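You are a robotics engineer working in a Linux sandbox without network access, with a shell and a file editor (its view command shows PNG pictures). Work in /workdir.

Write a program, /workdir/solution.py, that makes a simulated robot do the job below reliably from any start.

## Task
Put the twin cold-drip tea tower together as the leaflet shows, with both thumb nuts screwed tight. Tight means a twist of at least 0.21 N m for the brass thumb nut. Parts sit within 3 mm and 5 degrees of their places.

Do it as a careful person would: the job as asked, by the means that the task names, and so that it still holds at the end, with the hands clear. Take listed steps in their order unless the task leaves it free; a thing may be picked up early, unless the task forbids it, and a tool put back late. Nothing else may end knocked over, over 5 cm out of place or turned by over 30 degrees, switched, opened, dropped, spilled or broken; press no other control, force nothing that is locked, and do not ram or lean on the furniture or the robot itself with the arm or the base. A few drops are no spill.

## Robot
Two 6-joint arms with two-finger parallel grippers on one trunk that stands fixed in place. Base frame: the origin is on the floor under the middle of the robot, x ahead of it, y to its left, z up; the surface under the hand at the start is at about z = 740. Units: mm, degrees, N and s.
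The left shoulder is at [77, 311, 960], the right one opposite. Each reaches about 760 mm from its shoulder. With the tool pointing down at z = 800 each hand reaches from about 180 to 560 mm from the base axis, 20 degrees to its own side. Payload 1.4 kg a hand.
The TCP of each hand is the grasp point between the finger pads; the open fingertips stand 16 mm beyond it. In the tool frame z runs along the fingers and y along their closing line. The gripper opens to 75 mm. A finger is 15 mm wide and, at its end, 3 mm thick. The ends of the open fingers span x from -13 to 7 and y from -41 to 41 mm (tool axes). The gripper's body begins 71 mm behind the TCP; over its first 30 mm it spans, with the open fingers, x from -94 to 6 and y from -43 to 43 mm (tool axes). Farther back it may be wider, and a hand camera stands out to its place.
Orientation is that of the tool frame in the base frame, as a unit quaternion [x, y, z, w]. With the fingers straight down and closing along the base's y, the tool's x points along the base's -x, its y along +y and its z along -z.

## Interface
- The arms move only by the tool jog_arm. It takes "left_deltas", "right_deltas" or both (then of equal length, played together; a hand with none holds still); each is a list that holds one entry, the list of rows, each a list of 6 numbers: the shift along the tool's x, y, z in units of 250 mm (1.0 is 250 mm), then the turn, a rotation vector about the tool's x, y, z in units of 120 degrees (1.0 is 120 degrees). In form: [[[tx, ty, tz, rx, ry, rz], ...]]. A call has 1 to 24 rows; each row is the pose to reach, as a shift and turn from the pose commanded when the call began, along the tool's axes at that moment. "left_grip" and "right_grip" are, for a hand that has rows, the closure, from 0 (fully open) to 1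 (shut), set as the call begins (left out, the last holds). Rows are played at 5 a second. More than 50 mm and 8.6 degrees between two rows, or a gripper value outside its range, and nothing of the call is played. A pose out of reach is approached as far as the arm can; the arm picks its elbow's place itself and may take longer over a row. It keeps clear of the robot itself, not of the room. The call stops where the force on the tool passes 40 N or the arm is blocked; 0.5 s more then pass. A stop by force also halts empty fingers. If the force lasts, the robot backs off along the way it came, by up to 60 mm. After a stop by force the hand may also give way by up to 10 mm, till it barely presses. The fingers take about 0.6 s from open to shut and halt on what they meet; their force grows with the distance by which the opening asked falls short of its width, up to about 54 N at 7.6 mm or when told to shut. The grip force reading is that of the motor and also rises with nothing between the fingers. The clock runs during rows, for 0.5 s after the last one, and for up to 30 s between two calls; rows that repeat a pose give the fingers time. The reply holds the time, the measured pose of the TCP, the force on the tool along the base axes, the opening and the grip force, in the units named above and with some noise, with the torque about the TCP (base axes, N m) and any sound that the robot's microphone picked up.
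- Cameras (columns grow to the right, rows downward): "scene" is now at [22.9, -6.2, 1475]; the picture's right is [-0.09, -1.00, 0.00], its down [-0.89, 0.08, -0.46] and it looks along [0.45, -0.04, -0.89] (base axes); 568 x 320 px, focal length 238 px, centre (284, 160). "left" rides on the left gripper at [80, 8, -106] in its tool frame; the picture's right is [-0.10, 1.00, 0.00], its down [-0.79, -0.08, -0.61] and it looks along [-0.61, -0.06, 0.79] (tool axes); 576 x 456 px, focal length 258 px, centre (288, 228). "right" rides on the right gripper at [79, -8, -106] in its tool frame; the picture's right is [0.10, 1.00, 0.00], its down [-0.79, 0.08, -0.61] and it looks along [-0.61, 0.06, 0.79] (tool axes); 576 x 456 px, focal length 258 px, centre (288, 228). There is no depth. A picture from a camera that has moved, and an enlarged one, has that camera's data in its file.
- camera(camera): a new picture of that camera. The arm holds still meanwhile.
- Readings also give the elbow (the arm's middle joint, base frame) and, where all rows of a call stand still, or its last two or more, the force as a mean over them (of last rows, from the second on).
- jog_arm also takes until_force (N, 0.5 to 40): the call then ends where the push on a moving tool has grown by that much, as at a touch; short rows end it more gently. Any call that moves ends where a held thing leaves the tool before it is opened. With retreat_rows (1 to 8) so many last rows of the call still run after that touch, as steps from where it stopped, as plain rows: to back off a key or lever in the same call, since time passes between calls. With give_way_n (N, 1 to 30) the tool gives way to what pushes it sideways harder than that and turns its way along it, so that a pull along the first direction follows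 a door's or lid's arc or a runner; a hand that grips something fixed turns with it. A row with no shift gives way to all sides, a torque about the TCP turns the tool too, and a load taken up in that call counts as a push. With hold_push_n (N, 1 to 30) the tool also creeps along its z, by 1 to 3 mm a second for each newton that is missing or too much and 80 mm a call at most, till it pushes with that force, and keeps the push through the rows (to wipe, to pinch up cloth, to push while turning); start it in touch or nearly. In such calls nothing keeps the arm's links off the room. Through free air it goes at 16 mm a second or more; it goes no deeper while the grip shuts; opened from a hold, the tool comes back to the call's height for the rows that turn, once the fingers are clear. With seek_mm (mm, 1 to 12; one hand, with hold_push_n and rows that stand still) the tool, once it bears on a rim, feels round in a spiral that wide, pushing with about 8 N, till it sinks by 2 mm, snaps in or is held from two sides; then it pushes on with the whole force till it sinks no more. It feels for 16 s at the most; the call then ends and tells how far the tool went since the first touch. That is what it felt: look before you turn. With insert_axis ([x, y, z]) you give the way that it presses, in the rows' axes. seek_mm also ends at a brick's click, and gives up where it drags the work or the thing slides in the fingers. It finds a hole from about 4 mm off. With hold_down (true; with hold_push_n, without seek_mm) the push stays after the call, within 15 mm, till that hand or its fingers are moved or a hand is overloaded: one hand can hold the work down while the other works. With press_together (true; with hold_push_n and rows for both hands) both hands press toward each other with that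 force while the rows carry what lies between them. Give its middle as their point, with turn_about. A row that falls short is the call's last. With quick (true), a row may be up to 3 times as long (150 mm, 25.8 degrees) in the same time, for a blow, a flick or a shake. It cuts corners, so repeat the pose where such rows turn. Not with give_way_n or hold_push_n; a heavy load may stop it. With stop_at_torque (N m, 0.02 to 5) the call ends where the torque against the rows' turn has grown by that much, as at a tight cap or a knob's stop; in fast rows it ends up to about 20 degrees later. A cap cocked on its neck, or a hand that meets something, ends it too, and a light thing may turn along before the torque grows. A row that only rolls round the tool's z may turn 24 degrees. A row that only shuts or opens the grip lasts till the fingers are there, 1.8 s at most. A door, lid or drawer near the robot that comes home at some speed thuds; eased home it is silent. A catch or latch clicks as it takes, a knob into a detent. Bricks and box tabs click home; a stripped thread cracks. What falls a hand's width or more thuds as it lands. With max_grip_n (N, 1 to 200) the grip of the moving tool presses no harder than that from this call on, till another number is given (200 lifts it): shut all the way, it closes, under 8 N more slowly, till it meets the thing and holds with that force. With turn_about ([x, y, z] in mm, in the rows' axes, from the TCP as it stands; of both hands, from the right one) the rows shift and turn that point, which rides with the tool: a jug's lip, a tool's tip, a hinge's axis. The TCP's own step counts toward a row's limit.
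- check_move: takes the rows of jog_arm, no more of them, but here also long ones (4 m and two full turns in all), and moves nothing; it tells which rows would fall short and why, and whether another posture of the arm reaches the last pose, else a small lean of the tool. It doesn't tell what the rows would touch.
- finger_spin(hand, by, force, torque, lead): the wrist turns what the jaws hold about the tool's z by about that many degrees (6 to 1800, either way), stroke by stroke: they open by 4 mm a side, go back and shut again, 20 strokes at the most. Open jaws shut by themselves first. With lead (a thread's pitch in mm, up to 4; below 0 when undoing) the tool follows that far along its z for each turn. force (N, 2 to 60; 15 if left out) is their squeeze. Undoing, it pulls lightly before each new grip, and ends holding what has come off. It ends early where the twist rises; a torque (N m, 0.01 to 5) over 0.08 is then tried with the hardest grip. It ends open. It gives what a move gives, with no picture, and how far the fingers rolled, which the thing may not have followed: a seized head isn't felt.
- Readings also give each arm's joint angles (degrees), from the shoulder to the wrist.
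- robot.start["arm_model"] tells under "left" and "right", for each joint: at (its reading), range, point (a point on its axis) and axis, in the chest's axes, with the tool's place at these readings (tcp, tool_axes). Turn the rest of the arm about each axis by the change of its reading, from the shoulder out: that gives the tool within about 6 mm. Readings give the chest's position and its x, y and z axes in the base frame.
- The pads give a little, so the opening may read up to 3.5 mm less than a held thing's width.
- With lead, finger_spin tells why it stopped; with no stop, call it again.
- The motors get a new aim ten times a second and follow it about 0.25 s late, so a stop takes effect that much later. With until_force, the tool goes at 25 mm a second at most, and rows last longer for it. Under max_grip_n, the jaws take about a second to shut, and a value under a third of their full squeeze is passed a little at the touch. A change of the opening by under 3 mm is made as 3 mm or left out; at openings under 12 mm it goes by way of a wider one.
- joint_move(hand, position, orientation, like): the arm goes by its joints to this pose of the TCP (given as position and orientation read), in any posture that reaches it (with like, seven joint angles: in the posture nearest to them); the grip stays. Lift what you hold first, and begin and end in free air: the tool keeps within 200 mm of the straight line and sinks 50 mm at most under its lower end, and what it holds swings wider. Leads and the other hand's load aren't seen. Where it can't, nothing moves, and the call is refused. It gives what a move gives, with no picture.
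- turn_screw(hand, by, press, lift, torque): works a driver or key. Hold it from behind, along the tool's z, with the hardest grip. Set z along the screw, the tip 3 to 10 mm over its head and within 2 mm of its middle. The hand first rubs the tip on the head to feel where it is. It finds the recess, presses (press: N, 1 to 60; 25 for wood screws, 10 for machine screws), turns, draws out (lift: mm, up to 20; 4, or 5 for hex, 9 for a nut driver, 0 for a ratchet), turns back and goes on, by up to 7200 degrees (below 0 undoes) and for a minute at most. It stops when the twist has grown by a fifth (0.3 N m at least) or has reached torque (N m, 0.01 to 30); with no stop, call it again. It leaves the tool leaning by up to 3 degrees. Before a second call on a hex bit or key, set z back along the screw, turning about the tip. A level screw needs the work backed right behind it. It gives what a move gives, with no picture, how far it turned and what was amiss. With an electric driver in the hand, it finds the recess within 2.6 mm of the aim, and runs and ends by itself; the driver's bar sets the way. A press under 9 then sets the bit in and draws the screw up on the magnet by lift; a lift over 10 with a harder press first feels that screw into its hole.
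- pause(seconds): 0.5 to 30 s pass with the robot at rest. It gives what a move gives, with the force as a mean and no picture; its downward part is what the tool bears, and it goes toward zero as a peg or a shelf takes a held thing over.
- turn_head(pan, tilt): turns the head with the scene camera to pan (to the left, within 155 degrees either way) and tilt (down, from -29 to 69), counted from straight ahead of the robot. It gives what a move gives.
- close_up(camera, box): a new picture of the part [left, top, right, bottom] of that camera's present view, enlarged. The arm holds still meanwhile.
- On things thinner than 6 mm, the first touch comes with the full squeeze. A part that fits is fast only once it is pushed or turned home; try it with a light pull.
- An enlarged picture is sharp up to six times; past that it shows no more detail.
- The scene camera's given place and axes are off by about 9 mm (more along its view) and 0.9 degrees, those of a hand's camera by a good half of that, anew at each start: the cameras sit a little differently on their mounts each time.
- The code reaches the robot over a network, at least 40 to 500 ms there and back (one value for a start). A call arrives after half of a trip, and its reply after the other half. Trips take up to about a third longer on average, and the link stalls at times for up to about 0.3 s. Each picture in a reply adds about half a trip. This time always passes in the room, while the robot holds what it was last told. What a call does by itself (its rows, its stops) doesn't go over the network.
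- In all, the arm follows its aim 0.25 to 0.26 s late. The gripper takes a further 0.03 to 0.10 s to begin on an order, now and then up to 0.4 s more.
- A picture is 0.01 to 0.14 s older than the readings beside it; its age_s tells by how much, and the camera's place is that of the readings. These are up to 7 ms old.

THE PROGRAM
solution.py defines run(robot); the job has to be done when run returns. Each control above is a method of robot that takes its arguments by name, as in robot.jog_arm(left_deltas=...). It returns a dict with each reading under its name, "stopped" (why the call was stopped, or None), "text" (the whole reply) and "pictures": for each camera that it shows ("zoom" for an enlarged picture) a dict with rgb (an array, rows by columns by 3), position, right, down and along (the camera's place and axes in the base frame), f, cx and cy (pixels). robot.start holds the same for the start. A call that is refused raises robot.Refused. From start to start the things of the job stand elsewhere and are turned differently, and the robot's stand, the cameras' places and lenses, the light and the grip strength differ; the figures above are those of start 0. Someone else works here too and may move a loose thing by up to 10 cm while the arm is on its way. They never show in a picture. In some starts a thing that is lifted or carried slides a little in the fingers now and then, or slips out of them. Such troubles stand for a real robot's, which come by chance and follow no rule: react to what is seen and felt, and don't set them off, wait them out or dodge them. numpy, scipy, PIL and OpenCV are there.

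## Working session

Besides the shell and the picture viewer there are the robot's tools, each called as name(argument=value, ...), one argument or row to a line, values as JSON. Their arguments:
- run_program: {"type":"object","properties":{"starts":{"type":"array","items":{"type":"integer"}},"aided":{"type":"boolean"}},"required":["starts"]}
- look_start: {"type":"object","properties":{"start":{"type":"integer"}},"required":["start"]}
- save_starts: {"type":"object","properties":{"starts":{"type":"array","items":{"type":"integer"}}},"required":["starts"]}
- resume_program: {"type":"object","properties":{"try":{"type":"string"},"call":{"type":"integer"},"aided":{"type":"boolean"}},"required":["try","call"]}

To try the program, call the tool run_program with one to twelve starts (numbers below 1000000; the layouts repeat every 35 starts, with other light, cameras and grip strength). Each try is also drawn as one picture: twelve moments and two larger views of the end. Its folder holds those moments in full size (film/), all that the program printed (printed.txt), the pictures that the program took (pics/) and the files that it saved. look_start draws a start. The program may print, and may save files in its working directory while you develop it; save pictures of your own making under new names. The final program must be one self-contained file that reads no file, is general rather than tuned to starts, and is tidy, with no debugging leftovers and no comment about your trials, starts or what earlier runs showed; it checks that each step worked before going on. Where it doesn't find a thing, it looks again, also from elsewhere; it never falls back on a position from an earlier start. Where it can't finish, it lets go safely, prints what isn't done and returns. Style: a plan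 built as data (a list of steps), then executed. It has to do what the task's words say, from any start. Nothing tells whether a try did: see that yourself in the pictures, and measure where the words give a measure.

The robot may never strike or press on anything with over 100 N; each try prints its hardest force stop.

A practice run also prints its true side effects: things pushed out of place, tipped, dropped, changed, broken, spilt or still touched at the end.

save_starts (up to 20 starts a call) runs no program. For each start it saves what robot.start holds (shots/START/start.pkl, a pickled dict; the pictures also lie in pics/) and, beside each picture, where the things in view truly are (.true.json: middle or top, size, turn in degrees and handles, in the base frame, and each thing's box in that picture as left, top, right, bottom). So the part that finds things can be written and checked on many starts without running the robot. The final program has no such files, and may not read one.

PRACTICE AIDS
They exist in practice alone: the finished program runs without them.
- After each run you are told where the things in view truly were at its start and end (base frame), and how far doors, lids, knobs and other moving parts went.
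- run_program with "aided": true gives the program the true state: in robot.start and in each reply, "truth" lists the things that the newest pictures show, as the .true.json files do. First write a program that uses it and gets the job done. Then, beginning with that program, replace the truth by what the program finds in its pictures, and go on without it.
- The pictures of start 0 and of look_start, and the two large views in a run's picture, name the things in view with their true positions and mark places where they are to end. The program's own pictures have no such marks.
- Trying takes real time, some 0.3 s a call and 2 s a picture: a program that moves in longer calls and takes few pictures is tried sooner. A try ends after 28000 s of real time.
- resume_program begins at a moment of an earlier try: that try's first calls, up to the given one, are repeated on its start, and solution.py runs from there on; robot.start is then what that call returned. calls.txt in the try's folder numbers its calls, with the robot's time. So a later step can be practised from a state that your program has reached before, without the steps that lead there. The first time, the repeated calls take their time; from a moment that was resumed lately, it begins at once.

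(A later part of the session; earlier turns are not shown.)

```bash
cd /workdir && cat src/60_survey.py src/65_calibration.py
```

```text
# ---------------------------------------------------------------------------- finding things

FIELD = (110, 900), (-760, 680)
MAP_STEP = 1.2

# Logarithms of red and of blue over green, against the table's, and how far each may stray.
TINTS = {
    "base": (0.18, 0.19, 0.08, 0.10), "shelf": (0.38, 0.00, 0.16, 0.22), "spacer": (0.34, -0.85, 0.16, 0.45),
    "flask": (0.045, 0.06, 0.10, 0.11), "chamber": (0.85, -1.10, 0.35, 0.80), "filter": (0.17, 0.17, 0.08, 0.10),
    "tank": (-0.37, 0.47, 0.28, 0.22), "lid": (0.50, -0.13, 0.22, 0.28), "needle": (1.30, -0.25, 0.55, 0.50),
    "nut": (0.55, -1.30, 0.22, 0.75), "caddy": (0.45, -0.70, 0.20, 0.50), "rack": (0.42, -0.45, 0.14, 0.30),
    "leaflet": (0.19, 0.13, 0.08, 0.10),
}
STOCK = {"leaflet": 1, "caddy": 1, "rack": 1, "shelf": 2, "tank": 2, "chamber": 2, "lid": 2, "filter": 2, "flask": 2,
         "spacer": 4, "nut": 2, "needle": 2}
TOPPLES = {"tank": (48, 70, 90, 180), "chamber": (54, 72, 90, 180), "flask": (90, 180), "filter": (100,),
           "needle": (85,), "nut": (90,), "spacer": (90,)}
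TIPPY, GLASS = {"tank", "chamber"}, {"tank", "chamber", "flask"}
CLEAR = 1.18          # the least merit, from outline and colour, with which a thing counts as found
CADDY_PLACES = ([("spacer", x, 0, 8) for x in (-90, -30, 30, 90)] + [("nut", x, 60, 80) for x in (-90, -30)]
                + [("needle", x, 60, 3) for x in (30, 90)])


def overhead(rig, xs=FIELD[0], ys=FIELD[1], zoom=3.0):
    """The head's view of a part of the table, put together from close-ups and turned to look straight down."""
    eye, size = rig.eye(None), np.array(rig.head_lens["rgb"].shape[1::-1])
    down = pose([[0, -1, 0], [-1, 0, 0], [0, 0, -1]], eye[:3, 3])
    f = (eye[2, 3] - TABLE) / MAP_STEP
    corners = np.array(list(itertools.product(xs, ys, [TABLE])))
    local = apply(inverse(down), corners)[:, :2] / MAP_STEP
    centre, extent = -local.min(0), np.ptp(local, axis=0).astype(int)
    rays = (inverse(eye) @ down)[:3, :3] @ np.array([[1, 0, 0.5 - centre[0]], [0, 1, 0.5 - centre[1]], [0, 0, f]])
    pixels = np.clip(rig.pixels(None, corners), 0, size)
    low, high, span = pixels.min(0), pixels.max(0), np.round(size / zoom)
    starts = [np.clip(np.linspace(a, b - s, int(np.ceil((b - a - 2) / (s - 2)))) if b - a > s else [(a + b - s) / 2], 0, n - s)
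              for a, b, s, n in zip(low, high, span, size)]
    rgb = np.zeros((extent[1], extent[0], 3), np.uint8)
    for corner in itertools.product(*starts):
        tile = rig.snap(None, np.r_[np.floor(corner), np.floor(corner) + span])
        lens = np.array([[tile["f"], 0, tile["cx"] - 0.5], [0, tile["f"], tile["cy"] - 0.5], [0, 0, 1]])
        cv2.warpPerspective(np.ascontiguousarray(tile["rgb"]), lens @ rays, tuple(extent), rgb,
                            cv2.INTER_LINEAR | cv2.WARP_INVERSE_MAP, cv2.BORDER_TRANSPARENT)
    return rig.view(None, rgb, f, centre, camera_pose(rig.head_lens), inverse(eye) @ down)


def table_tint(tints):
    """The tint that prevails among those of points on the table."""
    return np.median(tints[np.abs(tints - np.median(tints, 0)).max(1) < 0.3], 0)


class TableMap:
    """What an overhead view tells of the table: its extent, where it is bare, and what has changed since the first such view."""

    def __init__(self, rig, view):
        self.view, self.camera, self.first = view, rig.eye(None) @ view.turn, rig.map.first if rig.map else view.rgb
        tints = cv2.blur(view.tints(), (5, 5))
        bare = np.abs(tints - table_tint(tints[::9, ::9].reshape(-1, 2))).max(2) < 0.13
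        self.distances = MAP_STEP * cv2.distanceTransform(bare.astype(np.uint8), cv2.DIST_L2, 3)
        corner = self.camera[:2, 3] + MAP_STEP * view.centre[::-1]
        xs, ys = (corner[k] - MAP_STEP * np.flatnonzero((self.distances > 8).mean(1 - k) > 0.12) for k in (0, 1))
        self.extent = np.array([(FIELD[0][0], xs.max()), (ys.min(), ys.max())])
        now, then = (np.log(cv2.blur(np.float32(rgb), (3, 3)) + 15) for rgb in (view.rgb, self.first))
        self.changed = cv2.blur(np.abs(now - then).max(2), (5, 5)) > 0.06

    def at(self, image, points):
        return self.view.pick(image, self.view.project(apply(inverse(self.camera), points)))

    def bare_around(self, points):
        """How far it is from beneath each point to the nearest spot that is not bare table."""
        return self.at(self.distances, points * (1, 1, 0) + TABLE * UP)

    def unseen(self, points, things):
        return ~self.view.visible(self.camera, apply(inverse(self.camera), points), planes_of(things))

    def may_be_new(self, points, unseen):
        """Whether something may have come to be at each set of points."""
        return unseen | (self.at(self.changed, points).mean(-1) > 0.6)


def resting_poses(kind, toppled):
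    """The ways in which a thing may rest on the table with its middle over the origin."""
    shape = SHAPES[kind]
    if kind in BULKY:
        turns = spin(2, np.arange(*BULKY[kind], 3) * DEG)
    elif toppled:
        turns = [spin(2, a * DEG) @ spin(1, tilt * DEG) for tilt in TOPPLES[kind] for a in range(0, 360, 12 if tilt < 180 else 360)]
    else:
        turns = [np.eye(4)]
    lift = 9 if kind == "shelf" else 0
    return [moved(T, np.r_[-apply(T, shape.centre())[:2], TABLE + lift - apply(T, np.vstack(shape.corners))[:, 2].min()]) for T in turns]


def with_ledges(rig, spots):
    """The spots on the table, and above them those on the flat tops of known things."""
    layers = [spots]
    for thing in [thing for thing in rig.things if thing.kind in BULKY and thing.kind != "leaflet"]:
        for planes, corners in zip(thing.planes(), thing.shape.corners):
            top = apply(thing.T, corners)[:, 2].max()
            if np.ptp(corners[:, 1]) > 30:
                layers.append(spots[((spots + (top - 4) * UP) @ planes[:, :3].T + planes[:, 3]).max(1) < 0] + (top - TABLE) * UP)
    return np.vstack(layers)


class Scan:
    """The search for one kind of thing in a region of the table that a view shows."""

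    def __init__(self, rig, view, kind, region):
        self.rig, self.view, self.kind, self.shape = rig, view, kind, SHAPES[kind]
        self.camera, self.others = rig.eye(view.hand) @ view.turn, planes_of(rig.things)
        self.back, self.step = inverse(self.camera), 8 if kind in BULKY else 3.5
        self.spots = np.stack(np.meshgrid(*(np.arange(*span, self.step) for span in region), 0), -1).reshape(-1, 3)
        ground = apply(self.back, self.spots[::max(1, len(self.spots) // 1500)] + TABLE * UP)
        self.ground = ground[view.visible(self.camera, ground, self.others)]
        self.swatches = np.vstack([self.shape.core()[:16], np.outer([5, 8, 10, 12, 14] * (kind in TIPPY), UP)])

    def likeness(self):
        """How much each pixel's tint is the kind's. From a hand's camera, sheen may wash it out toward white."""
        tints, (own, white, leeways) = self.view.tints(), np.float32([TINTS[self.kind][:2], TINTS["leaflet"][:2], TINTS[self.kind][2:]])
        tints -= table_tint(self.view.pick(tints, self.view.project(self.ground)))
        alike = [(1 - 0.3 * sheen) / (1 + (((tints - own - sheen * (white - own)) / leeways) ** 2).sum(2) ** 2)
                 for sheen in ((0, 0.35, 0.65) if self.view.hand else (0,))]
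        return np.where(self.view.covered, 0.5, np.max(alike, 0))

    def pixels(self, T, points, spots):
        return self.view.project(apply(self.back @ T, points).astype(np.float32) + np.float32(spots @ self.camera[:3, :3])[:, None])

    def colours(self, T, spots):
        return self.view.pick(self.likeness, self.pixels(T, self.swatches, spots)).mean(1)

    def scores(self, T, spots, colours):
        """How much the picture looks like the thing at a pose shifted to each of the spots."""
        points, normals, _, scale = self.view.outline(self.camera, self.shape, moved(T, spots[colours.argmax()]), self.others[:0], 1.75 * self.step)
        if len(points) < 10:
            return 0 * colours
        blur = min((0, 1.2, 2.5, 5), key=lambda b: abs(b - 0.4 * self.step * scale))
        return self.view.match(self.pixels(T, points, spots), normals, blur) * (0.4 + 0.6 * colours)

    def candidates(self):
        """The poses that look most like the thing, with their scores, best first."""
        if len(self.ground) < 20:
            return []
        mishap, view, groups, found = self.kind in self.rig.lost, self.view, [], []
        poses = resting_poses(self.kind, False) + (resting_poses(self.kind, True) if self.kind in (self.rig.lost | TIPPY) & set(TOPPLES) else [])
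        spots = with_ledges(self.rig, self.spots) if mishap else self.spots
        near = apply(poses[0], self.shape.core()).mean(0) + 3 * self.step * np.array([(0, 0, 0), (1, 0, 0), (-1, 0, 0), (0, 1, 0), (0, -1, 0)])
        pixels = self.pixels(np.eye(4), near, spots)
        spots = spots[view.inside(pixels[:, 0], -15) & (view.pick(self.likeness, pixels).max(1) > 0.5)]
        spots = spots[np.any([view.visible(self.camera, apply(self.back, spots + point), self.others) for point in near[1:]], 0)]
        cells = np.floor(spots / (0.042 * self.step * np.median(np.linalg.norm(self.ground, axis=1)))) @ (1, 1000, 0.001)
        for members in (np.float32(spots[cells == cell]) for cell in np.unique(cells)):
            unseen = mishap and self.rig.map.unseen(members + (TABLE + 12) * UP, self.rig.things)
            for T in poses:
                colours = self.colours(T, members)
                if self.kind not in TIPPY and (members[0, 2] > 0 or not standing(T)):
                    colours *= self.rig.map.may_be_new(apply(T, self.swatches[:8]) + members[:, None], unseen & bool(view.hand))
                if colours.max() > 0.3:
                    good = colours > 0.55 * colours.max()
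                    groups.append((T, members[good], colours[good]))
        for T, members, colours in sorted(groups, key=lambda group: -group[2].max())[:600]:
            scores = self.scores(T, members, colours)
            for _ in range(2):
                at = members[scores.argmax()]
                found.append((scores.max(), moved(T, at)))
                scores[np.linalg.norm(members - at, axis=1) < 30] = 0
        return sorted(found, key=lambda entry: -entry[0])

    def merit(self, thing, sighting):
        """How sure it is that a fitted thing is there. What is hidden, unsteady or was refuted before counts against it."""
        here = np.zeros((1, 3))
        score = self.scores(thing.T, here, self.colours(thing.T, here))[0]
        poise = 0 if standing(thing.T) else -0.05 if thing.T[2, 2] < np.cos(40 * DEG) else -0.3
        refutations = sum(k == self.kind and np.linalg.norm(centre - thing.centre()) < 25 for k, centre in self.rig.refuted)
        sharpness = 2 * (sighting.quality - 0.66) if self.view.hand and self.kind not in GLASS else 0
        TRACE(thing, [sighting.quality, score, sighting.count])
        return sighting.quality + min(score, 0.95) + sharpness + poise - 0.2 * refutations - 0.012 * max(0, 40 - sighting.count)


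def overlaps(thing, others):
    inner = np.c_[apply(thing.T, thing.shape.core()), np.ones(len(thing.shape.core()))]
    return any(((other.planes() @ inner.T).max(1).min(0) < -1).mean() > 0.1
               or other.kind == thing.kind and np.linalg.norm(other.centre() - thing.centre()) < 25 for other in others)


def find(rig, view, kind, count, region=FIELD, calibrated=True):
    """Adds up to count things of a kind that the view clearly shows and that are not known yet. Doubtful ones become leads."""
    scan, fitted, tried, added = Scan(rig, view, kind, region), [], [], []
    for score, T in scan.candidates():
        thing = Thing(SHAPES[kind], T, kind)
        if len(tried) >= 5 * count + 3 or score < 0.25:
            break
        if sum(np.linalg.norm(thing.centre() - centre) < 30 for centre in tried) < (2 if standing(T) else 6) and not overlaps(thing, rig.things):
            tried.append(thing.centre())
            fit = Fit(rig, {thing: 5}, calibrated)
            sighting = fit.spot(view, thing, least=0.5)
            fit.commit()
            if sighting.used:
                fitted.append((scan.merit(thing, sighting), thing))
    for merit, thing in sorted(fitted, key=lambda entry: -entry[0]):
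        if len(added) < count and not overlaps(thing, rig.things):
            NOTE("found" if merit > CLEAR else "lead", kind, thing.centre(), float(np.degrees(np.arccos(np.clip(thing.T[2, 2], -1, 1)))), thing.__dict__.get("note"), float(merit))
            if merit > CLEAR:
                added.append(thing)
                rig.things.append(thing)
            elif not view.hand and all(k != kind or np.linalg.norm(place - thing.centre()) > 25 for k, place in rig.leads):
                rig.leads.append((kind, thing.centre()))
    return added


def locate(rig, views, thing, reaches, against_tower=False, either_way=False):
    """Fits a thing to the views within each of the reaches, if need be end for end too. Gives the best fit and its sightings, or no fit."""
    outcomes, believed = [], thing.T
    turned = believed @ moved(spin(1, np.pi), 2 * thing.shape.core().mean(0) * UP)
    for (rank, reach), thing.T in itertools.product(enumerate(reaches), [believed] + [turned] * either_way):
        if rank < 2 or not outcomes:
            fit = Fit(rig, {thing: reach})
            for view in views * against_tower:
                fit.spot_tower(view, {thing}, least=0.4)
            sightings = [fit.spot(view, thing, least=0.42) for view in views]
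            NOTE("   locate", thing.kind, reach, [s.quality for s in sightings], [s.count for s in sightings])
            if any(s.used for s in sightings):
                quality = np.average([s.quality for s in sightings], weights=[min(s.count, 100) for s in sightings])
                outcomes.append((quality - 0.04 * (rank + (thing.T is turned)), fit, sightings))
    thing.T = believed
    return max(outcomes, key=lambda outcome: outcome[0], default=(0, None, []))[1:]


# ---------------------------------------------------------------------------- taking stock

UNSURVEYED = Thing(Shape().box(*FIELD, (TABLE, TABLE + 100)), np.eye(4))


def viewpoints(rig, hand, target, distances, margin, count=2500):
    """Postures with room around them from which a hand's camera has the target just above the fingers."""
    forward = unit(rig.random.normal(size=(count, 3)))
    forward[:, 2] = -np.abs(forward[:, 2])
    right = unit(np.cross(forward, rig.random.normal(size=(count, 3))))
    places = target - forward * rig.random.uniform(*distances, (count, 1))
    cameras = pose(np.stack([right, np.cross(forward, right), forward], -1), places) @ spin(0, -12 * DEG)
    q = hand.angles_for(cameras @ inverse(hand.mount @ hand.eye_error))
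    q = q[leeway(q) > 6]
    return q[rig.room(hand, q, hand.width, rig.obstacles(hand), hand.load(), margin) >= margin - 0.1]


def tour(q, count, start):
    """Some of the postures that differ most from each other, in a short order."""
    chosen = [q[np.linalg.norm(q - q.mean(0), axis=1).argmax()]]
    while len(chosen) < count:
        chosen.append(q[np.linalg.norm((q[:, None] - chosen) / q.std(0) ** 0.5, axis=2).min(1).argmax()])
    for _ in range(count):
        start = chosen.pop(np.abs(chosen - start).max(1).argmin())
        yield start


def calibrate(rig, base, overview):
    """Finds the errors of the joints and of the three cameras from many views of the tower's base."""
    fit = Fit(rig, {base: 25}, calibrated=False)
    fit.spot(overview, base)
    for hand in rig.hands:
        postures = viewpoints(rig, hand, apply(base.T, (0, 0, 90)), (240, 450), 50, 9000)
        if len(postures) < 12:
            raise Trouble(f"the {hand.name} hand cannot look at the base")
        seen = 0
        for q in tour(postures, 9, hand.aim):
            rig.travel(hand, q, margin=45)
            view = rig.look(hand, base.corners(), 45)
            seen += fit.spot(view, base, least=0.45).used
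            view.forget()
        rig.travel(hand, PARKED, margin=45)
        if seen < 6:
            raise Trouble(f"the {hand.name} hand's camera could not be calibrated")
    if not fit.spot(rig.look(None, base.corners()), base, least=0.5).used:
        raise Trouble("the base has not stayed in its place")
    fit.polish(2)
    TRACE(fit, "calibration")
    fit.adopt()
    fit.commit()


def tower_corners(rig):
    return np.vstack([thing.corners() for thing in rig.tower()])


def follow_tower(rig, view):
    """Checks in a view from the head that the tower has not moved, and finds it again if it has."""
    outcomes = []
    for reach in (2, 12, 50, 50):
        fit = Fit(rig, {rig.base: reach})
        fit.random = rig.random
        sighting = fit.spot_tower(view, least=0.45)
        NOTE("tower", reach, sighting.quality, sighting.count, twist_of(inverse(rig.base.T) @ fit.pose(fit.anchor(rig.base))))
        outcomes.append((sighting.quality - 0.05 * (reach > 2), fit, sighting.used))
        if sighting.quality > 0.62 or reach == 2 and sighting.count < 150:
            break
    _, fit, seen = max(outcomes, key=lambda outcome: outcome[0])
    ends = [(side * ROD_X, 0, 0) for side in SIDES]
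    if np.abs(apply(fit.pose(fit.anchor(rig.base)), ends) - apply(rig.base.T, ends)).max() > 2:
        fit.commit()
    return seen or len(outcomes) == 1


def lacking(rig):
    kinds = [thing.kind for thing in rig.things]
    return {kind: count - kinds.count(kind) for kind, count in STOCK.items() if kinds.count(kind) < count}


def forget(rig, part):
    """Gives a part up as lost; it may now lie anyhow."""
    rig.things.remove(part)
    rig.leads.append((part.kind, part.centre()))
    rig.lost.add(part.kind)


def caddy_of(rig):
    return next((thing for thing in rig.things if thing.kind == "caddy"), None)


def in_caddy(caddy, thing):
    return caddy is not None and any(kind == thing.kind and np.linalg.norm(apply(caddy.T, at) - thing.T[:3, 3]) < 12 for kind, *at in CADDY_PLACES)


def gather(rig, view, region=FIELD, hints=()):
    """Adds those of the lacking things that a view shows: on the table, in the caddy or at a hinted pose."""
    region = np.clip(region, rig.map.extent[:, :1], rig.map.extent[:, 1:])
    for kind in STOCK:
        caddy = caddy_of(rig)
        guesses = [(k, caddy.T @ shift(*at)) for k, *at in CADDY_PLACES if caddy] + list(hints)
        for thing in [Thing(SHAPES[k], T, k) for k, T in guesses if k == kind]:
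            if kind in lacking(rig) and not overlaps(thing, [t for t in rig.things if t.kind == kind]):
                fit = Fit(rig, {thing: 3})
                sighting = fit.spot(view, thing, least=0.6)
                if sighting.used and sighting.count > 25:
                    fit.commit()
                    rig.things.append(thing)
                    NOTE("guessed", kind, thing.centre(), sighting.quality, sighting.count)
        while kind in lacking(rig) and find(rig, view, kind, lacking(rig)[kind], region):
            if kind == "caddy":
                rig.things += [Thing(SHAPES[k], caddy_of(rig).T @ shift(*at), k) for k, *at in rig.caddy_load]


def patches_to_search(rig):
    """Patches of points all over the table, first those of which the head saw least."""
    patches = []
    for x, y in itertools.product((230, 440, 650), (-480, -240, 0, 240, 480)):
        patch = np.array(list(itertools.product(np.arange(x - 80, x + 110, 20), np.arange(y - 120, y + 130, 20), [TABLE + 15])), float)
        unseen = rig.map.unseen(patch, rig.things)
        urgency = unseen.mean() - 0.0016 * np.hypot(x - 230, (y + 350) / 3) + 0.03 * rig.random.normal()
        patches.append((urgency, np.vstack([patch[unseen], patch[::3]])))
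    return [patch for _, patch in sorted(patches, key=lambda entry: -entry[0])]


def around(point, distance):
    return point + distance * np.vstack([np.eye(3), -np.eye(3)])


def look_closely(rig, points, half_width, steepness=0.4):
    """A view from a free hand that shows as many of the points as can be, in a list that is empty if neither can look."""
    target = (points.min(0) + points.max(0)) / 2
    for hand in sorted(rig.hands, key=lambda h: -h.side * target[1]):
        q = viewpoints(rig, hand, target, (2 * half_width + 60, 2 * half_width + 160), 35)[:120]
        if len(q) and not hand.held:
            eyes = (hand.true_frames(q)[:, 6] @ hand.mount)[:, :3, 3]
            things = planes_of(t for t in rig.things + [DECK] if np.linalg.norm(t.centre() - target) > 30)
            merits = [steepness * unit(eye - target)[2] - hidden(points, eye, things).mean() for eye in eyes]
            rig.travel(rig.other(hand), PARKED)
            rig.travel(hand, q[np.argmax(merits + 0.04 * rig.random.normal(size=len(q)))], FULL_WIDTH)
            return [rig.look(hand, around(target, half_width))]
    return []


def take_stock(rig, hints=()):
    """Checks all that is known from above, and looks for what is lacking, from close by if need be."""
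    for hand in rig.hands:
        rig.travel(hand, PARKED)
    view, caddy = overhead(rig), caddy_of(rig)
    rig.map = TableMap(rig, view)
    if not follow_tower(rig, view):
        raise Trouble("the tower is not to be seen")
    for thing in [thing for thing in rig.loose() if not in_caddy(caddy, thing)]:
        fit = Fit(rig, {thing: 1.5})
        sighting = fit.spot(view, thing, least=0.5)
        if not sighting.used and sighting.count > 25:
            NOTE("gone", thing.kind, thing.centre(), sighting.quality, sighting.count)
            load = [t for t in rig.loose() if thing is caddy and in_caddy(caddy, t)]
            if thing is caddy:
                rig.caddy_load = [(t.kind, *apply(inverse(caddy.T), t.T[:3, 3])) for t in load]
            rig.things = [t for t in rig.things if t not in load + [thing]]
    gather(rig, view, hints=hints)
    rig.fences = [UNSURVEYED]
    try:
        leads, rig.leads = rig.leads + [(kind, apply(T, SHAPES[kind].centre())) for kind, T in hints], []
        searches = [({kind}, around(place + 15 * UP, 25)) for kind, place in leads[:8]]
        for kinds, points in searches + [(set(STOCK) - {"leaflet", "rack"}, patch) for patch in patches_to_search(rig)]:
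            if kinds & set(lacking(rig)):
                NOTE("searching", str(lacking(rig)), points.mean(0))
                for view in look_closely(rig, points, 150):
                    gather(rig, view, points.mean(0)[:2, None] + (-200, 200), hints)
        rig.lost |= set(lacking(rig))
        for hand in rig.hands:
            rig.travel(hand, PARKED)
    finally:
        rig.fences = []


def survey(rig, _):
    """Parks the arms high above whatever stands on the table, calibrates them, and finds all things."""
    rig.things, rig.base, rig.map, rig.leads, rig.caddy_load = [], None, None, [], CADDY_PLACES
    for hand in rig.hands:
        if np.abs(hand.aim - PARKED).max() > 5 * DEG:
            lifted = np.maximum(hand.q - np.array([0, 22, 0, 0, 0, 0]) * DEG, LIMITS[0])
            rig.swing(hand, [lifted, np.r_[min(lifted[0], -35 * DEG), lifted[1:]], PARKED], FULL_WIDTH)
    rig.turn_head(-5 + rig.variety * rig.random.normal(), 59)
    view = overhead(rig)
    find(rig, view, "leaflet", 1, calibrated=False)
    for base in find(rig, view, "base", 1, calibrated=False):
        base.T, rig.fences = base.T @ spin(2, np.pi * (base.T[0, 0] > 0)), [UNSURVEYED]
        try:
            calibrate(rig, base, view)
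        except Trouble:
            for hand in rig.hands:
                rig.travel(hand, PARKED, margin=45)
            raise
        rig.things, rig.base, base.seat = [base], base, np.eye(4)
        return take_stock(rig)
    raise Trouble("the base is not to be seen")
```

```bash
cd /workdir && cat src/10_geometry.py src/40_arm.py && cat dev/harness.py && cat dev/t_plan.py
```

```text
"""Builds the twin cold-drip tea tower.

The program calibrates its cameras and arms against the things on the table, then works through
PLAN. Every part is found by fitting its outline to pictures, fetched along collision-checked
paths, seated while the cameras watch it, and checked before the next step begins.
Lengths are in mm; poses are 4 x 4 matrices in the base frame.
"""
import copy
import functools
import itertools
from typing import Callable, NamedTuple

import cv2
import numpy as np
from scipy.sparse.csgraph import dijkstra
from scipy.spatial import ConvexHull
from scipy.spatial.transform import Rotation

# ---------------------------------------------------------------------------- poses

DEG = np.pi / 180
UP = np.array([0.0, 0.0, 1.0])
TABLE = 740.0


def pose(turn=np.eye(3), at=(0, 0, 0)):
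    matrix = np.zeros(np.broadcast_shapes(np.shape(turn)[:-2], np.shape(at)[:-1]) + (4, 4))
    matrix[..., :3, :3], matrix[..., :3, 3], matrix[..., 3, 3] = turn, at, 1
    return matrix


def shift(x, y, z):
    return pose(at=(x, y, z))


def rotation(vector):
    return cv2.Rodrigues(np.asarray(vector, float))[0]


def spin(axis, angle):
    matrix, a, b = np.zeros(np.shape(angle) + (4, 4)), (axis + 1) % 3, (axis + 2) % 3
    matrix[..., axis, axis] = matrix[..., 3, 3] = 1
    matrix[..., a, a] = matrix[..., b, b] = np.cos(angle)
    matrix[..., b, a], matrix[..., a, b] = np.sin(angle), -np.sin(angle)
    return matrix


def inverse(T):
    back = np.swapaxes(T[..., :3, :3], -1, -2)
    return pose(back, -(back @ T[..., :3, 3:])[..., 0])


def nudge(twist):
    return pose(rotation(twist[3:]), twist[:3])


def twist_of(T):
    return np.r_[T[:3, 3], Rotation.from_matrix(T[:3, :3]).as_rotvec()]


def apply(T, points):
    return np.asarray(points, float) @ np.swapaxes(T[..., :3, :3], -1, -2) + (T[:3, 3] if T.ndim == 2 else T[..., None, :3, 3])


def moved(T, offset):
    return pose(T[..., :3, :3], T[..., :3, 3] + offset)


def blend(A, B, share):
    turn = twist_of(inverse(A) @ B)[3:] * share
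    return pose(A[:3, :3] @ rotation(turn), A[:3, 3] + (B[:3, 3] - A[:3, 3]) * share)


def unit(v):
    return v / np.maximum(np.linalg.norm(v, axis=-1, keepdims=True), 1e-9)


def angle_between(a, b):
    return np.arccos(np.clip(unit(a) @ unit(b), -1, 1))


def turn_onto(a, b):
    """The shortest rotation that takes direction a to direction b."""
    return rotation(unit(np.cross(a, b)) * angle_between(a, b))


def heading(T):
    return np.arctan2(T[1, 0], T[0, 0])


def skew(v):
    return np.array([[0, -v[2], v[1]], [v[2], 0, -v[0]], [-v[1], v[0], 0]])


def distinct(points, gap, count):
    """Indices of up to count points, early ones first, that keep a gap between them."""
    free, kept = np.ones(len(points), bool), []
    while free.any() and len(kept) < count:
        kept.append(free.argmax())
        free &= np.linalg.norm(points - points[kept[-1]], axis=1) > gap
    return kept


def spread(shifts, turns):
    """Standard deviations of a pose (mm, degrees) as a matrix that maps unit noise to a twist."""
    sigma = np.r_[np.broadcast_to(shifts, 3), np.broadcast_to(turns, 3) * DEG]
    return np.diag(sigma)[:, sigma > 0]


# ---------------------------------------------------------------------------- the arms

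LIMITS = np.array([[-148, -88, 24, -88, 6, -118], [173, 118, 175, 88, 174, 118]]) * DEG
AXES = (2, 1, 1, 1, 2, 0)
STRAIGHT = np.array([0, 0, 90, 0, 90, 0]) * DEG
FLANGE = shift(166.3, 0, -44) @ spin(1, 90 * DEG)
MASSES = np.array([0, 1.47, 0.98, 0.47, 0.4, 0.7])
MASS_CENTRES = np.array([(0, 0, 0), (0, 0, 132), (122, 0, 54), (55, 0, 0), (35, 0, 0), (80, 0, 0)])
FLEX = np.array([0, 0.04, 0.08, 0.2, 0.5, 0]) * DEG
SLOP = np.array([0, 0.05, 0, 0.08, 0.05, 0]) * DEG
STIFFNESS = np.array([80, 80, 80, 10, 10, 10.0])
PLAY = np.array([0.115, 0, 0, 0, 0, 0]) * DEG


class Linkage:
    """Kinematics of one arm as its motors count, and the calibrated way from there to the true pose."""

    def __init__(self, side):
        self.links = pose(at=[(60, 300 * side, 960), (20, 0, 0), (0, 0, 264), (245, 0, 60), (74, 0, 0), (0, 0, 0)])
        self.side, self.signs = side, np.array([-side, 1, 1, 1, side, -side])
        self.trunk, self.offsets, self.flex = np.eye(4), np.zeros(6), FLEX.copy()

    def steps(self, q):
        angles = (q - STRAIGHT) * self.signs
        return [self.links[j] @ spin(AXES[j], angles[..., j]) for j in range(6)]

    def frames(self, q):
        """Poses of the six links and the tool."""
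        return np.stack(list(itertools.accumulate(self.steps(q) + [FLANGE], np.matmul)), -3)

    def forward(self, q):
        return self.frames(q)[..., 6, :, :]

    def backward(self, T):
        """Joint angles for tool poses; not a number where a pose is out of reach."""
        wrist = (T @ inverse(FLANGE))
        x, y, z = np.moveaxis(wrist[..., :3, 3] - self.links[0, :3, 3], -1, 0)
        azimuth = np.arctan2(y, x)
        M = spin(2, -azimuth) @ wrist
        pitch = np.arctan2(-M[..., 2, 0], M[..., 0, 0])
        yaw, roll = np.arcsin(np.clip(M[..., 1, 0], -1, 1)), np.arctan2(-M[..., 1, 2], M[..., 1, 1])
        out, up = np.hypot(x, y) - 20 - 74 * np.cos(pitch), z + 74 * np.sin(pitch)
        upper, fore, span = 264, np.hypot(245, 60), np.hypot(out, up)
        with np.errstate(invalid="ignore", divide="ignore"):
            shoulder = np.arctan2(out, up) - np.arccos((upper ** 2 + span ** 2 - fore ** 2) / (2 * upper * span))
            elbow = np.pi + np.arctan2(60, 245) - np.arccos((upper ** 2 + fore ** 2 - span ** 2) / (2 * upper * fore))
        return np.stack([-self.side * azimuth, shoulder, elbow, pitch - shoulder - elbow + np.pi / 2,
                         np.pi / 2 + self.side * yaw, -self.side * roll], -1)

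    def weight_torques(self, q):
        frames = self.frames(q)[..., :6, :3, :]
        centres = (frames @ np.c_[MASS_CENTRES, np.ones(6)][..., None])[..., 0]
        beyond = np.triu(np.ones((6, 6))) * MASSES
        levers = beyond @ centres - beyond.sum(1)[:, None] * frames[..., 3]
        axes = (frames[..., :3] @ np.eye(3)[list(AXES)][..., None])[..., 0] * self.signs[:, None]
        return (axes * np.cross(levers, -9.81e-3 * UP)).sum(-1)

    def strain(self, q, force, moment=(0, 0, 0)):
        """How far the joints have to be aimed beyond their angles for the tool to exert a force and a moment (N m)."""
        frames = self.frames(q)
        axes = (frames[..., :6, :3, :3] @ np.eye(3)[list(AXES)][..., None])[..., 0] * self.signs[:, None]
        levers = (frames[..., 6:, :3, 3] - frames[..., :6, :3, 3]) / 1000
        return (axes * (np.cross(levers, force) + moment)).sum(-1) / STIFFNESS

    def true_angles(self, q, drift=0):
        torques = self.weight_torques(q)
        return q + self.offsets + self.flex * torques + SLOP * np.tanh(torques / 0.05) - PLAY * drift

    def true_frames(self, q, drift=0):
        return self.trunk @ self.frames(self.true_angles(q, drift))

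    def angles_for(self, T):
        """The motor angles that bring the tool truly to these poses."""
        wanted = self.backward(inverse(self.trunk) @ T)
        return 2 * wanted - self.offsets - self.true_angles(wanted - self.offsets)


def leeway(q):
    """Degrees to the nearest joint limit; less where the wrist comes close to the shoulder's upright axis."""
    upper, fore, last = np.moveaxis(np.cumsum(q[..., 1:4], -1), -1, 0)
    out = 20 + 264 * np.sin(upper) + 245 * np.sin(fore) - 60 * np.cos(fore) + 74 * np.sin(last)
    return np.nan_to_num(np.minimum(np.minimum(q - LIMITS[0], LIMITS[1] - q).min(-1) / DEG, (out - 70) / 3), nan=-99)


def finger_shape(side):
    """A finger in the tool frame with the gripper shut. Sections are (z, least x, most x, thickness)."""
    sections = [(16, -9, 6, 3), (-10, -24, 5, 7), (-36, -53, 5, 16), (-54, -94, 5, 25), (-68, -94, 5, 25)]
    shape = Shape()
    for pair in zip(sections, sections[1:]):
        shape.hull(np.array([(x, side * y, z) for z, x0, x1, thick in pair for x in (x0, x1) for y in (0, thick)], float))
    return shape


def hand_shape(side):
    """The gripper's body and motor, the camera's stalk and the camera."""
    shape = Shape().box((-94, 6), (-43, 43), (-90, -68)).box((-92, -16), (-29, 29), (-165, -90))
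    shape.box((-16, 72), (-12, 12), (-130, -118))
    return shape.hull(np.array([(x, side * y, z) for x, z in ((80, -104), (99, -124), (84, -138), (64, -118)) for y in (-12, 22)], float))


LINK_SHAPES = {
    1: Shape().box((-40, 40), (-45, 45), (-30, 300)),
    2: Shape().box((-35, 270), (-42, 42), (20, 98)),
    3: Shape().box((-30, 105), (-35, 35), (-35, 75)),
    4: Shape().box((-35, 40), (-32, 32), (-32, 32)),
}
DECK = Thing(Shape().box((-200, 166), (-402, 402), (850, 892)), np.eye(4))
POSTS = Thing(Shape().box((-40, 40), (-40, 40), (890, 1440)).box((10, 110), (250, 350), (890, 1000))
              .box((10, 110), (-350, -250), (890, 1000)), np.eye(4))
import pickle,time,os,builtins,sys,traceback,glob,resource
sys.path[:0]=['/workdir/dev','/workdir']
import viz
np.set_printoptions(precision=2,suppress=True,linewidth=200)
_f=open('out.txt','w');T0=time.time();cv2.setNumThreads(1)
def print(*a): builtins.print(*a,file=_f,flush=True)
class Spy:
    def __init__(s,robot): s.r=robot;s.start=robot.start;s.Refused=robot.Refused;s.log=[('start',{},s.strip(robot.start))];s.n=0;s.t=robot.start.get('t',0);s.seen=[];s.tf=open('truth.txt','w');s.truths(robot.start);s.last=robot.start
    def strip(s,r):
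        d=dict(r); d['pictures']={k:{a:b for a,b in v.items() if a!='rgb'} for k,v in r.get('pictures',{}).items()}; return d
    def truths(s,r):
        for t in r.get('truth') or []:
            if not any(o['name']==t['name'] and o['centre']==t['centre'] for o in s.seen[-60:]):
                s.seen.append(t);builtins.print('#%d'%s.n,t['name'],t['centre'],t.get('yaw'),t.get('tilt'),file=s.tf,flush=True)
    def __getattr__(s,name):
        def f(**kw):
            if time.time()-T0>BUDGET: raise RuntimeError('dev budget over')
            s.n+=1;r=getattr(s.r,name)(**kw);s.log.append((name,{k:np.float32(v) if k.endswith('deltas') else v for k,v in kw.items()},s.strip(r)));s.t=r.get('t',s.t);s.truths(r)
            if 'left_moment' in r: s.last=r
            if r.get('stopped'): print('   STOP',s.n,name,r['stopped'])
            extra=r.get('text','');extra=extra[extra.find('head pan'):].split('\n')[1:] if name=='jog_arm' else []
            if extra: print('   TEXT',s.n,extra)
            return r
        return f
    def save(s): pickle.dump(s.log,open('log.pkl','wb'))
    def stamp(s): return '[#%d t%.0f real%.0f cpu%.0f %dMB]'%(s.n,s.t,time.time()-T0,time.process_time(),resource.getrusage(resource.RUSAGE_SELF).ru_maxrss/1024)
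HAND_STATE='q bias aim drift width in_step trunk offsets flex eye_error grip origin'.split()
RIG_STATE='head_lens head_error lost refuted leads caddy_load'.split()
def checkpoint(rig,tag,**extra):
    spy=rig.robot;idx=lambda t:rig.things.index(t) if t in rig.things else None
    st=dict(start=spy.start,t=spy.t,n=spy.n,base=idx(rig.base),extra=extra,**{k:getattr(rig,k) for k in RIG_STATE},
        things=[{k:v for k,v in t.__dict__.items() if k!='shape'} for t in rig.things],hands=[dict({k:getattr(h,k) for k in HAND_STATE},held=idx(h.held)) for h in rig.hands])
    pickle.dump(st,open('ck_%04d.pkl'%spy.n,'wb'));print('CK',tag,spy.stamp())
def restore(spy,path):
    st=pickle.load(open(path,'rb'));spy.start=st['start'];spy.n=st['n'];rig=Rig(spy)
    for k in RIG_STATE:
        if k in st: setattr(rig,k,st[k])
    maps=sorted(glob.glob(os.path.dirname(path)+'/v/*_map.pkl'));maps=[m for m in maps if int(os.path.basename(m)[:4])<=st['n']]
    for m in maps[:1]+maps[-1:]:
        d=pickle.load(open(m,'rb'))[0];v=View(np.ascontiguousarray(cv2.imdecode(d['jpg'],1)[:,:,::-1]),d['f'],d['centre']+.5,d['blockers']);v.turn=d['turn'];rig.map=TableMap(rig,v)
        os.makedirs('v',exist_ok=True);open('v/'+os.path.basename(m),'wb').write(open(m,'rb').read())
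    for d in st['things']:
        t=Thing(SHAPES[d['kind']],d['T'],d['kind']);t.__dict__.update(d);rig.things.append(t)
    rig.base=rig.things[st['base']]
    for h,d in zip(rig.hands,st['hands']): h.__dict__.update(d);h.held=None if d['held'] is None else rig.things[d['held']]
    return rig,st['extra']
SPY=[None]
def begin(robot):
    spy=SPY[0]=Spy(robot)
    if robot.start.get('t',0.5)==0 and robot.start.get('pictures'): return Rig(spy),{}
    return restore(spy,open('/workdir/dev/resume.txt').read().strip())
def fmt(a):
    if isinstance(a,np.ndarray) and a.shape==(6,): a=a/[1,1,1,DEG,DEG,DEG]
    if isinstance(a,(list,tuple,np.ndarray)) and len(a) and not isinstance(a[0],str): return str(np.round(np.array(a,float),2).tolist()).replace(', ',' ').replace('.0 ',' ').replace('.0]',']')
    return '%.2f'%a if isinstance(a,float) else str(a)
def NOTE(*a): print('  #%d'%SPY[0].n,*map(fmt,a))
def FORCE(h): return SPY[0].last[h.name+'_contact_force']
def MOMENT(h): return SPY[0].last[h.name+'_moment']
def packed(rig,v,eye,things): return dict(jpg=cv2.imencode('.jpg',v.rgb[:,:,::-1],[1,97,cv2.IMWRITE_JPEG_SAMPLING_FACTOR,cv2.IMWRITE_JPEG_SAMPLING_FACTOR_444])[1],f=v.f,centre=v.centre,blockers=v.blockers,hand=v.hand and v.hand.name,eye=eye,things=things,given=v.given,turn=v.turn,stances=[v.stances[h] for h in rig.hands])
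def KEEP_VIEW(rig,v,name):
    os.makedirs('v',exist_ok=True);n='v/%04d_%s'%(SPY[0].n,name)
    pickle.dump([packed(rig,v,rig.eye(v.hand)@v.turn,[(t.kind,t.T,False) for t in rig.things])],open(n+'.pkl','wb'))
    I=np.ascontiguousarray((255*(v.rgb/255.)**.8).astype(np.uint8));cam=rig.eye(v.hand)@v.turn
    for t in rig.things:
        P=v.outline(cam,t.shape,t.T,np.zeros((0,FACES,4)),7)[0]
        for p in v.project(apply(inverse(cam)@t.T,P)): cv2.circle(I,(int(p[0]*16),int(p[1]*16)),12,(255,0,255),-1,cv2.LINE_AA,4)
    cv2.imwrite(n+'.jpg',I[:,:,::-1])
def TRACE(fit,name):
    if fit is None: return
    if isinstance(fit,Thing): fit.note=name;return
    views=list(dict.fromkeys(s.view for s in fit.tried))
    NOTE(name,' | '.join(' '.join('%s:%.2f/%d'%(s.kind[:2],s.quality,s.count) for s in fit.tried if s.view is v) for v in views))
    os.makedirs('v',exist_ok=True)
    pickle.dump([packed(fit.rig,v,fit.pose(fit.camera(v)),[(t.kind,fit.pose(fit.place(t,v)) if t in fit.anchors else t.T,t in fit.anchors) for t in fit.rig.things]) for v in views],open('v/%04d_%s.pkl'%(SPY[0].n,name),'wb'))
    viz.sheet([viz.overlay(fit,[s for s in fit.tried if s.view is v],1) for v in views[(name=='calibration'):]],'v/%04d_%s.jpg'%(SPY[0].n,name),1800)
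_spot=Fit.spot
def spot(self,view,thing,**k):
    s=_spot(self,view,thing,**k);s.kind=thing.kind;self.__dict__.setdefault('tried',[]).append(s);return s
Fit.spot=spot
_st=Fit.spot_tower
def spot_tower(self,view,*a,**k):
    s=_st(self,view,*a,**k);s.kind='TW';self.__dict__.setdefault('tried',[]).append(s);return s
Fit.spot_tower=spot_tower
_gather=gather
def gather(rig,view,*a,**k):
    _gather(rig,view,*a,**k);KEEP_VIEW(rig,view,'search' if view.hand else 'map')
def run(robot):
    rig,extra=begin(robot);spy=rig.robot
    try:
        for k in range(extra.get('step',0),LAST):
            print('STEP',k,PLAN[k])
            if not carry_out(rig,PLAN[k]):
                print('GAVE UP');free_hands(rig,PLAN[k]);break
            checkpoint(rig,'done %d'%k,step=k+1)
        else: print('FINISHED')
        for h in rig.hands: rig.travel(h,PARKED)
        KEEP_VIEW(rig,rig.look(None,tower_corners(rig),10),'end')
    except Exception: print(traceback.format_exc())
    finally: spy.save();print('END',spy.stamp())
LAST=len(PLAN);BUDGET=7000
# dry run of the planner on surveyed rigs
from off import *
def pitch(T): return np.degrees(np.arctan2(np.hypot(*T[:2,2]),-T[2,2]))*np.sign(-T[2,0])
from tr import truth
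def world(s):
    st=pickle.load(open(f'/workdir/shots/{s}/start.pkl','rb'))
    class R: start=st
    rig=Rig(R);out=[]
    for t in truth(s):
        k=t['name'].split()[-1]
        if k=='needle': continue
        if t['tilt']==0 or k=='shelf': out.append(Thing(SHAPES[k],shift(*t['centre'][:2],t['centre'][2]-t['size'][2]/2)@spin(2,t['yaw']*DEG),k))
        if t['tilt']: print(s,'TILTED',t['name'],t['centre'],t['tilt'])
    sp=[t for t in out if t.kind=='spacer'];C=pose(sp[0].T[:3,:3],np.mean([t.T[:3,3] for t in sp],0)-8*UP)
    out+=[Thing(SHAPES['caddy'],C,'caddy')]+[Thing(SHAPES[k],C@shift(*p),k) for k,*p in CADDY_PLACES if k!='spacer']
    rig.things=out;rig.base=b=[t for t in out if t.kind=='base'][0];b.seat=np.eye(4);b.T=b.T@spin(2,np.pi*(b.T[0,0]>0))
    old=[Thing(t.shape,t.T) for t in out]
    class M: bare_around=lambda p:clearance((p*(1,1,0)+(TABLE+15)*UP).reshape(-1,1,3),np.zeros(1),old,60).reshape(p.shape[:-1])
    rig.map=M
    return rig
for run in sys.argv[1:]:
    if run.isdigit(): rig=world(int(run));run='     start'+run
    else: rig=rig_of(sorted(glob.glob(run+'/ck_*'))[0])
    o=[];t0=time.time()
    for h in rig.hands: h.q=h.aim=PARKED
    def tk(rig,p,g): o.append('EARLY %s %s:%s/%.0f->%s'%(p.kind,p.centre()[:2].astype(int),g.hand.name[0],g.ease,g.target[:2,3].astype(int)));p.T=g.target
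    sol.take=tk;sol.raise_hand=sol.put_down=lambda *a:0;sol.NOTE=lambda *a:a[0]=='scope' and a[3]<300 and o.append('(%s %d)'%(a[1][:2],a[3]));bring_forward(rig,None)
    for st in PLAN[2:]:
        seat=shift(st.x,0,st.z);T=rig.base.T@seat
        if st.action is screw_tight:
            n=built(rig,'nut',st);n.seat=seat;n.T=T
            try: h,tools,w=plan_stroke(rig,n,NUT_OPENING);o.append('S:%s%d/%d'%(h.name[0],pitch(tools[0]),STROKE_STEP*(len(tools)-1)))
            except Trouble: o.append('S:XXXX')
            continue
        c=[t for t in rig.loose() if t.kind==st.kind];w=st.kind[:2]
        if not c: p=Thing(SHAPES[st.kind],T,st.kind);rig.things.append(p);p.seat=seat;o.append(w+':none');continue
        p=c[0]
        try:
            for _ in range(4):
                op=plan_transfer(rig,c,T,rise_of(st))
                if not op:
                    if st.kind!='shelf': raise Trouble
                    talk();p=c[0];h,_,_,pull=plan_drag(rig,p);p.T=moved(p.T,pull-11*unit(pull));w+=':DRAG';continue
                *_,p,g=op;c=[p]
                w+=':%s%d%s/%.0f'%(g.hand.name[0],round(pitch(g.place)),'@%d'%round(abs(g.place[0,3]),-1) if st.kind=='shelf' else '',g.ease);p.T=g.target;w+='~'*(not standing(g.source))
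                if g.target is T: break
        except Trouble: w+=':XXXX'
        o.append(w);p.T=T;p.seat=seat
    print(run[5:],int(run.split('start')[1])%35,rig.base.T[:2,3].astype(int),round(heading(rig.base.T)/DEG),' '.join(o),'%.0fs'%(time.time()-t0),flush=True)
```

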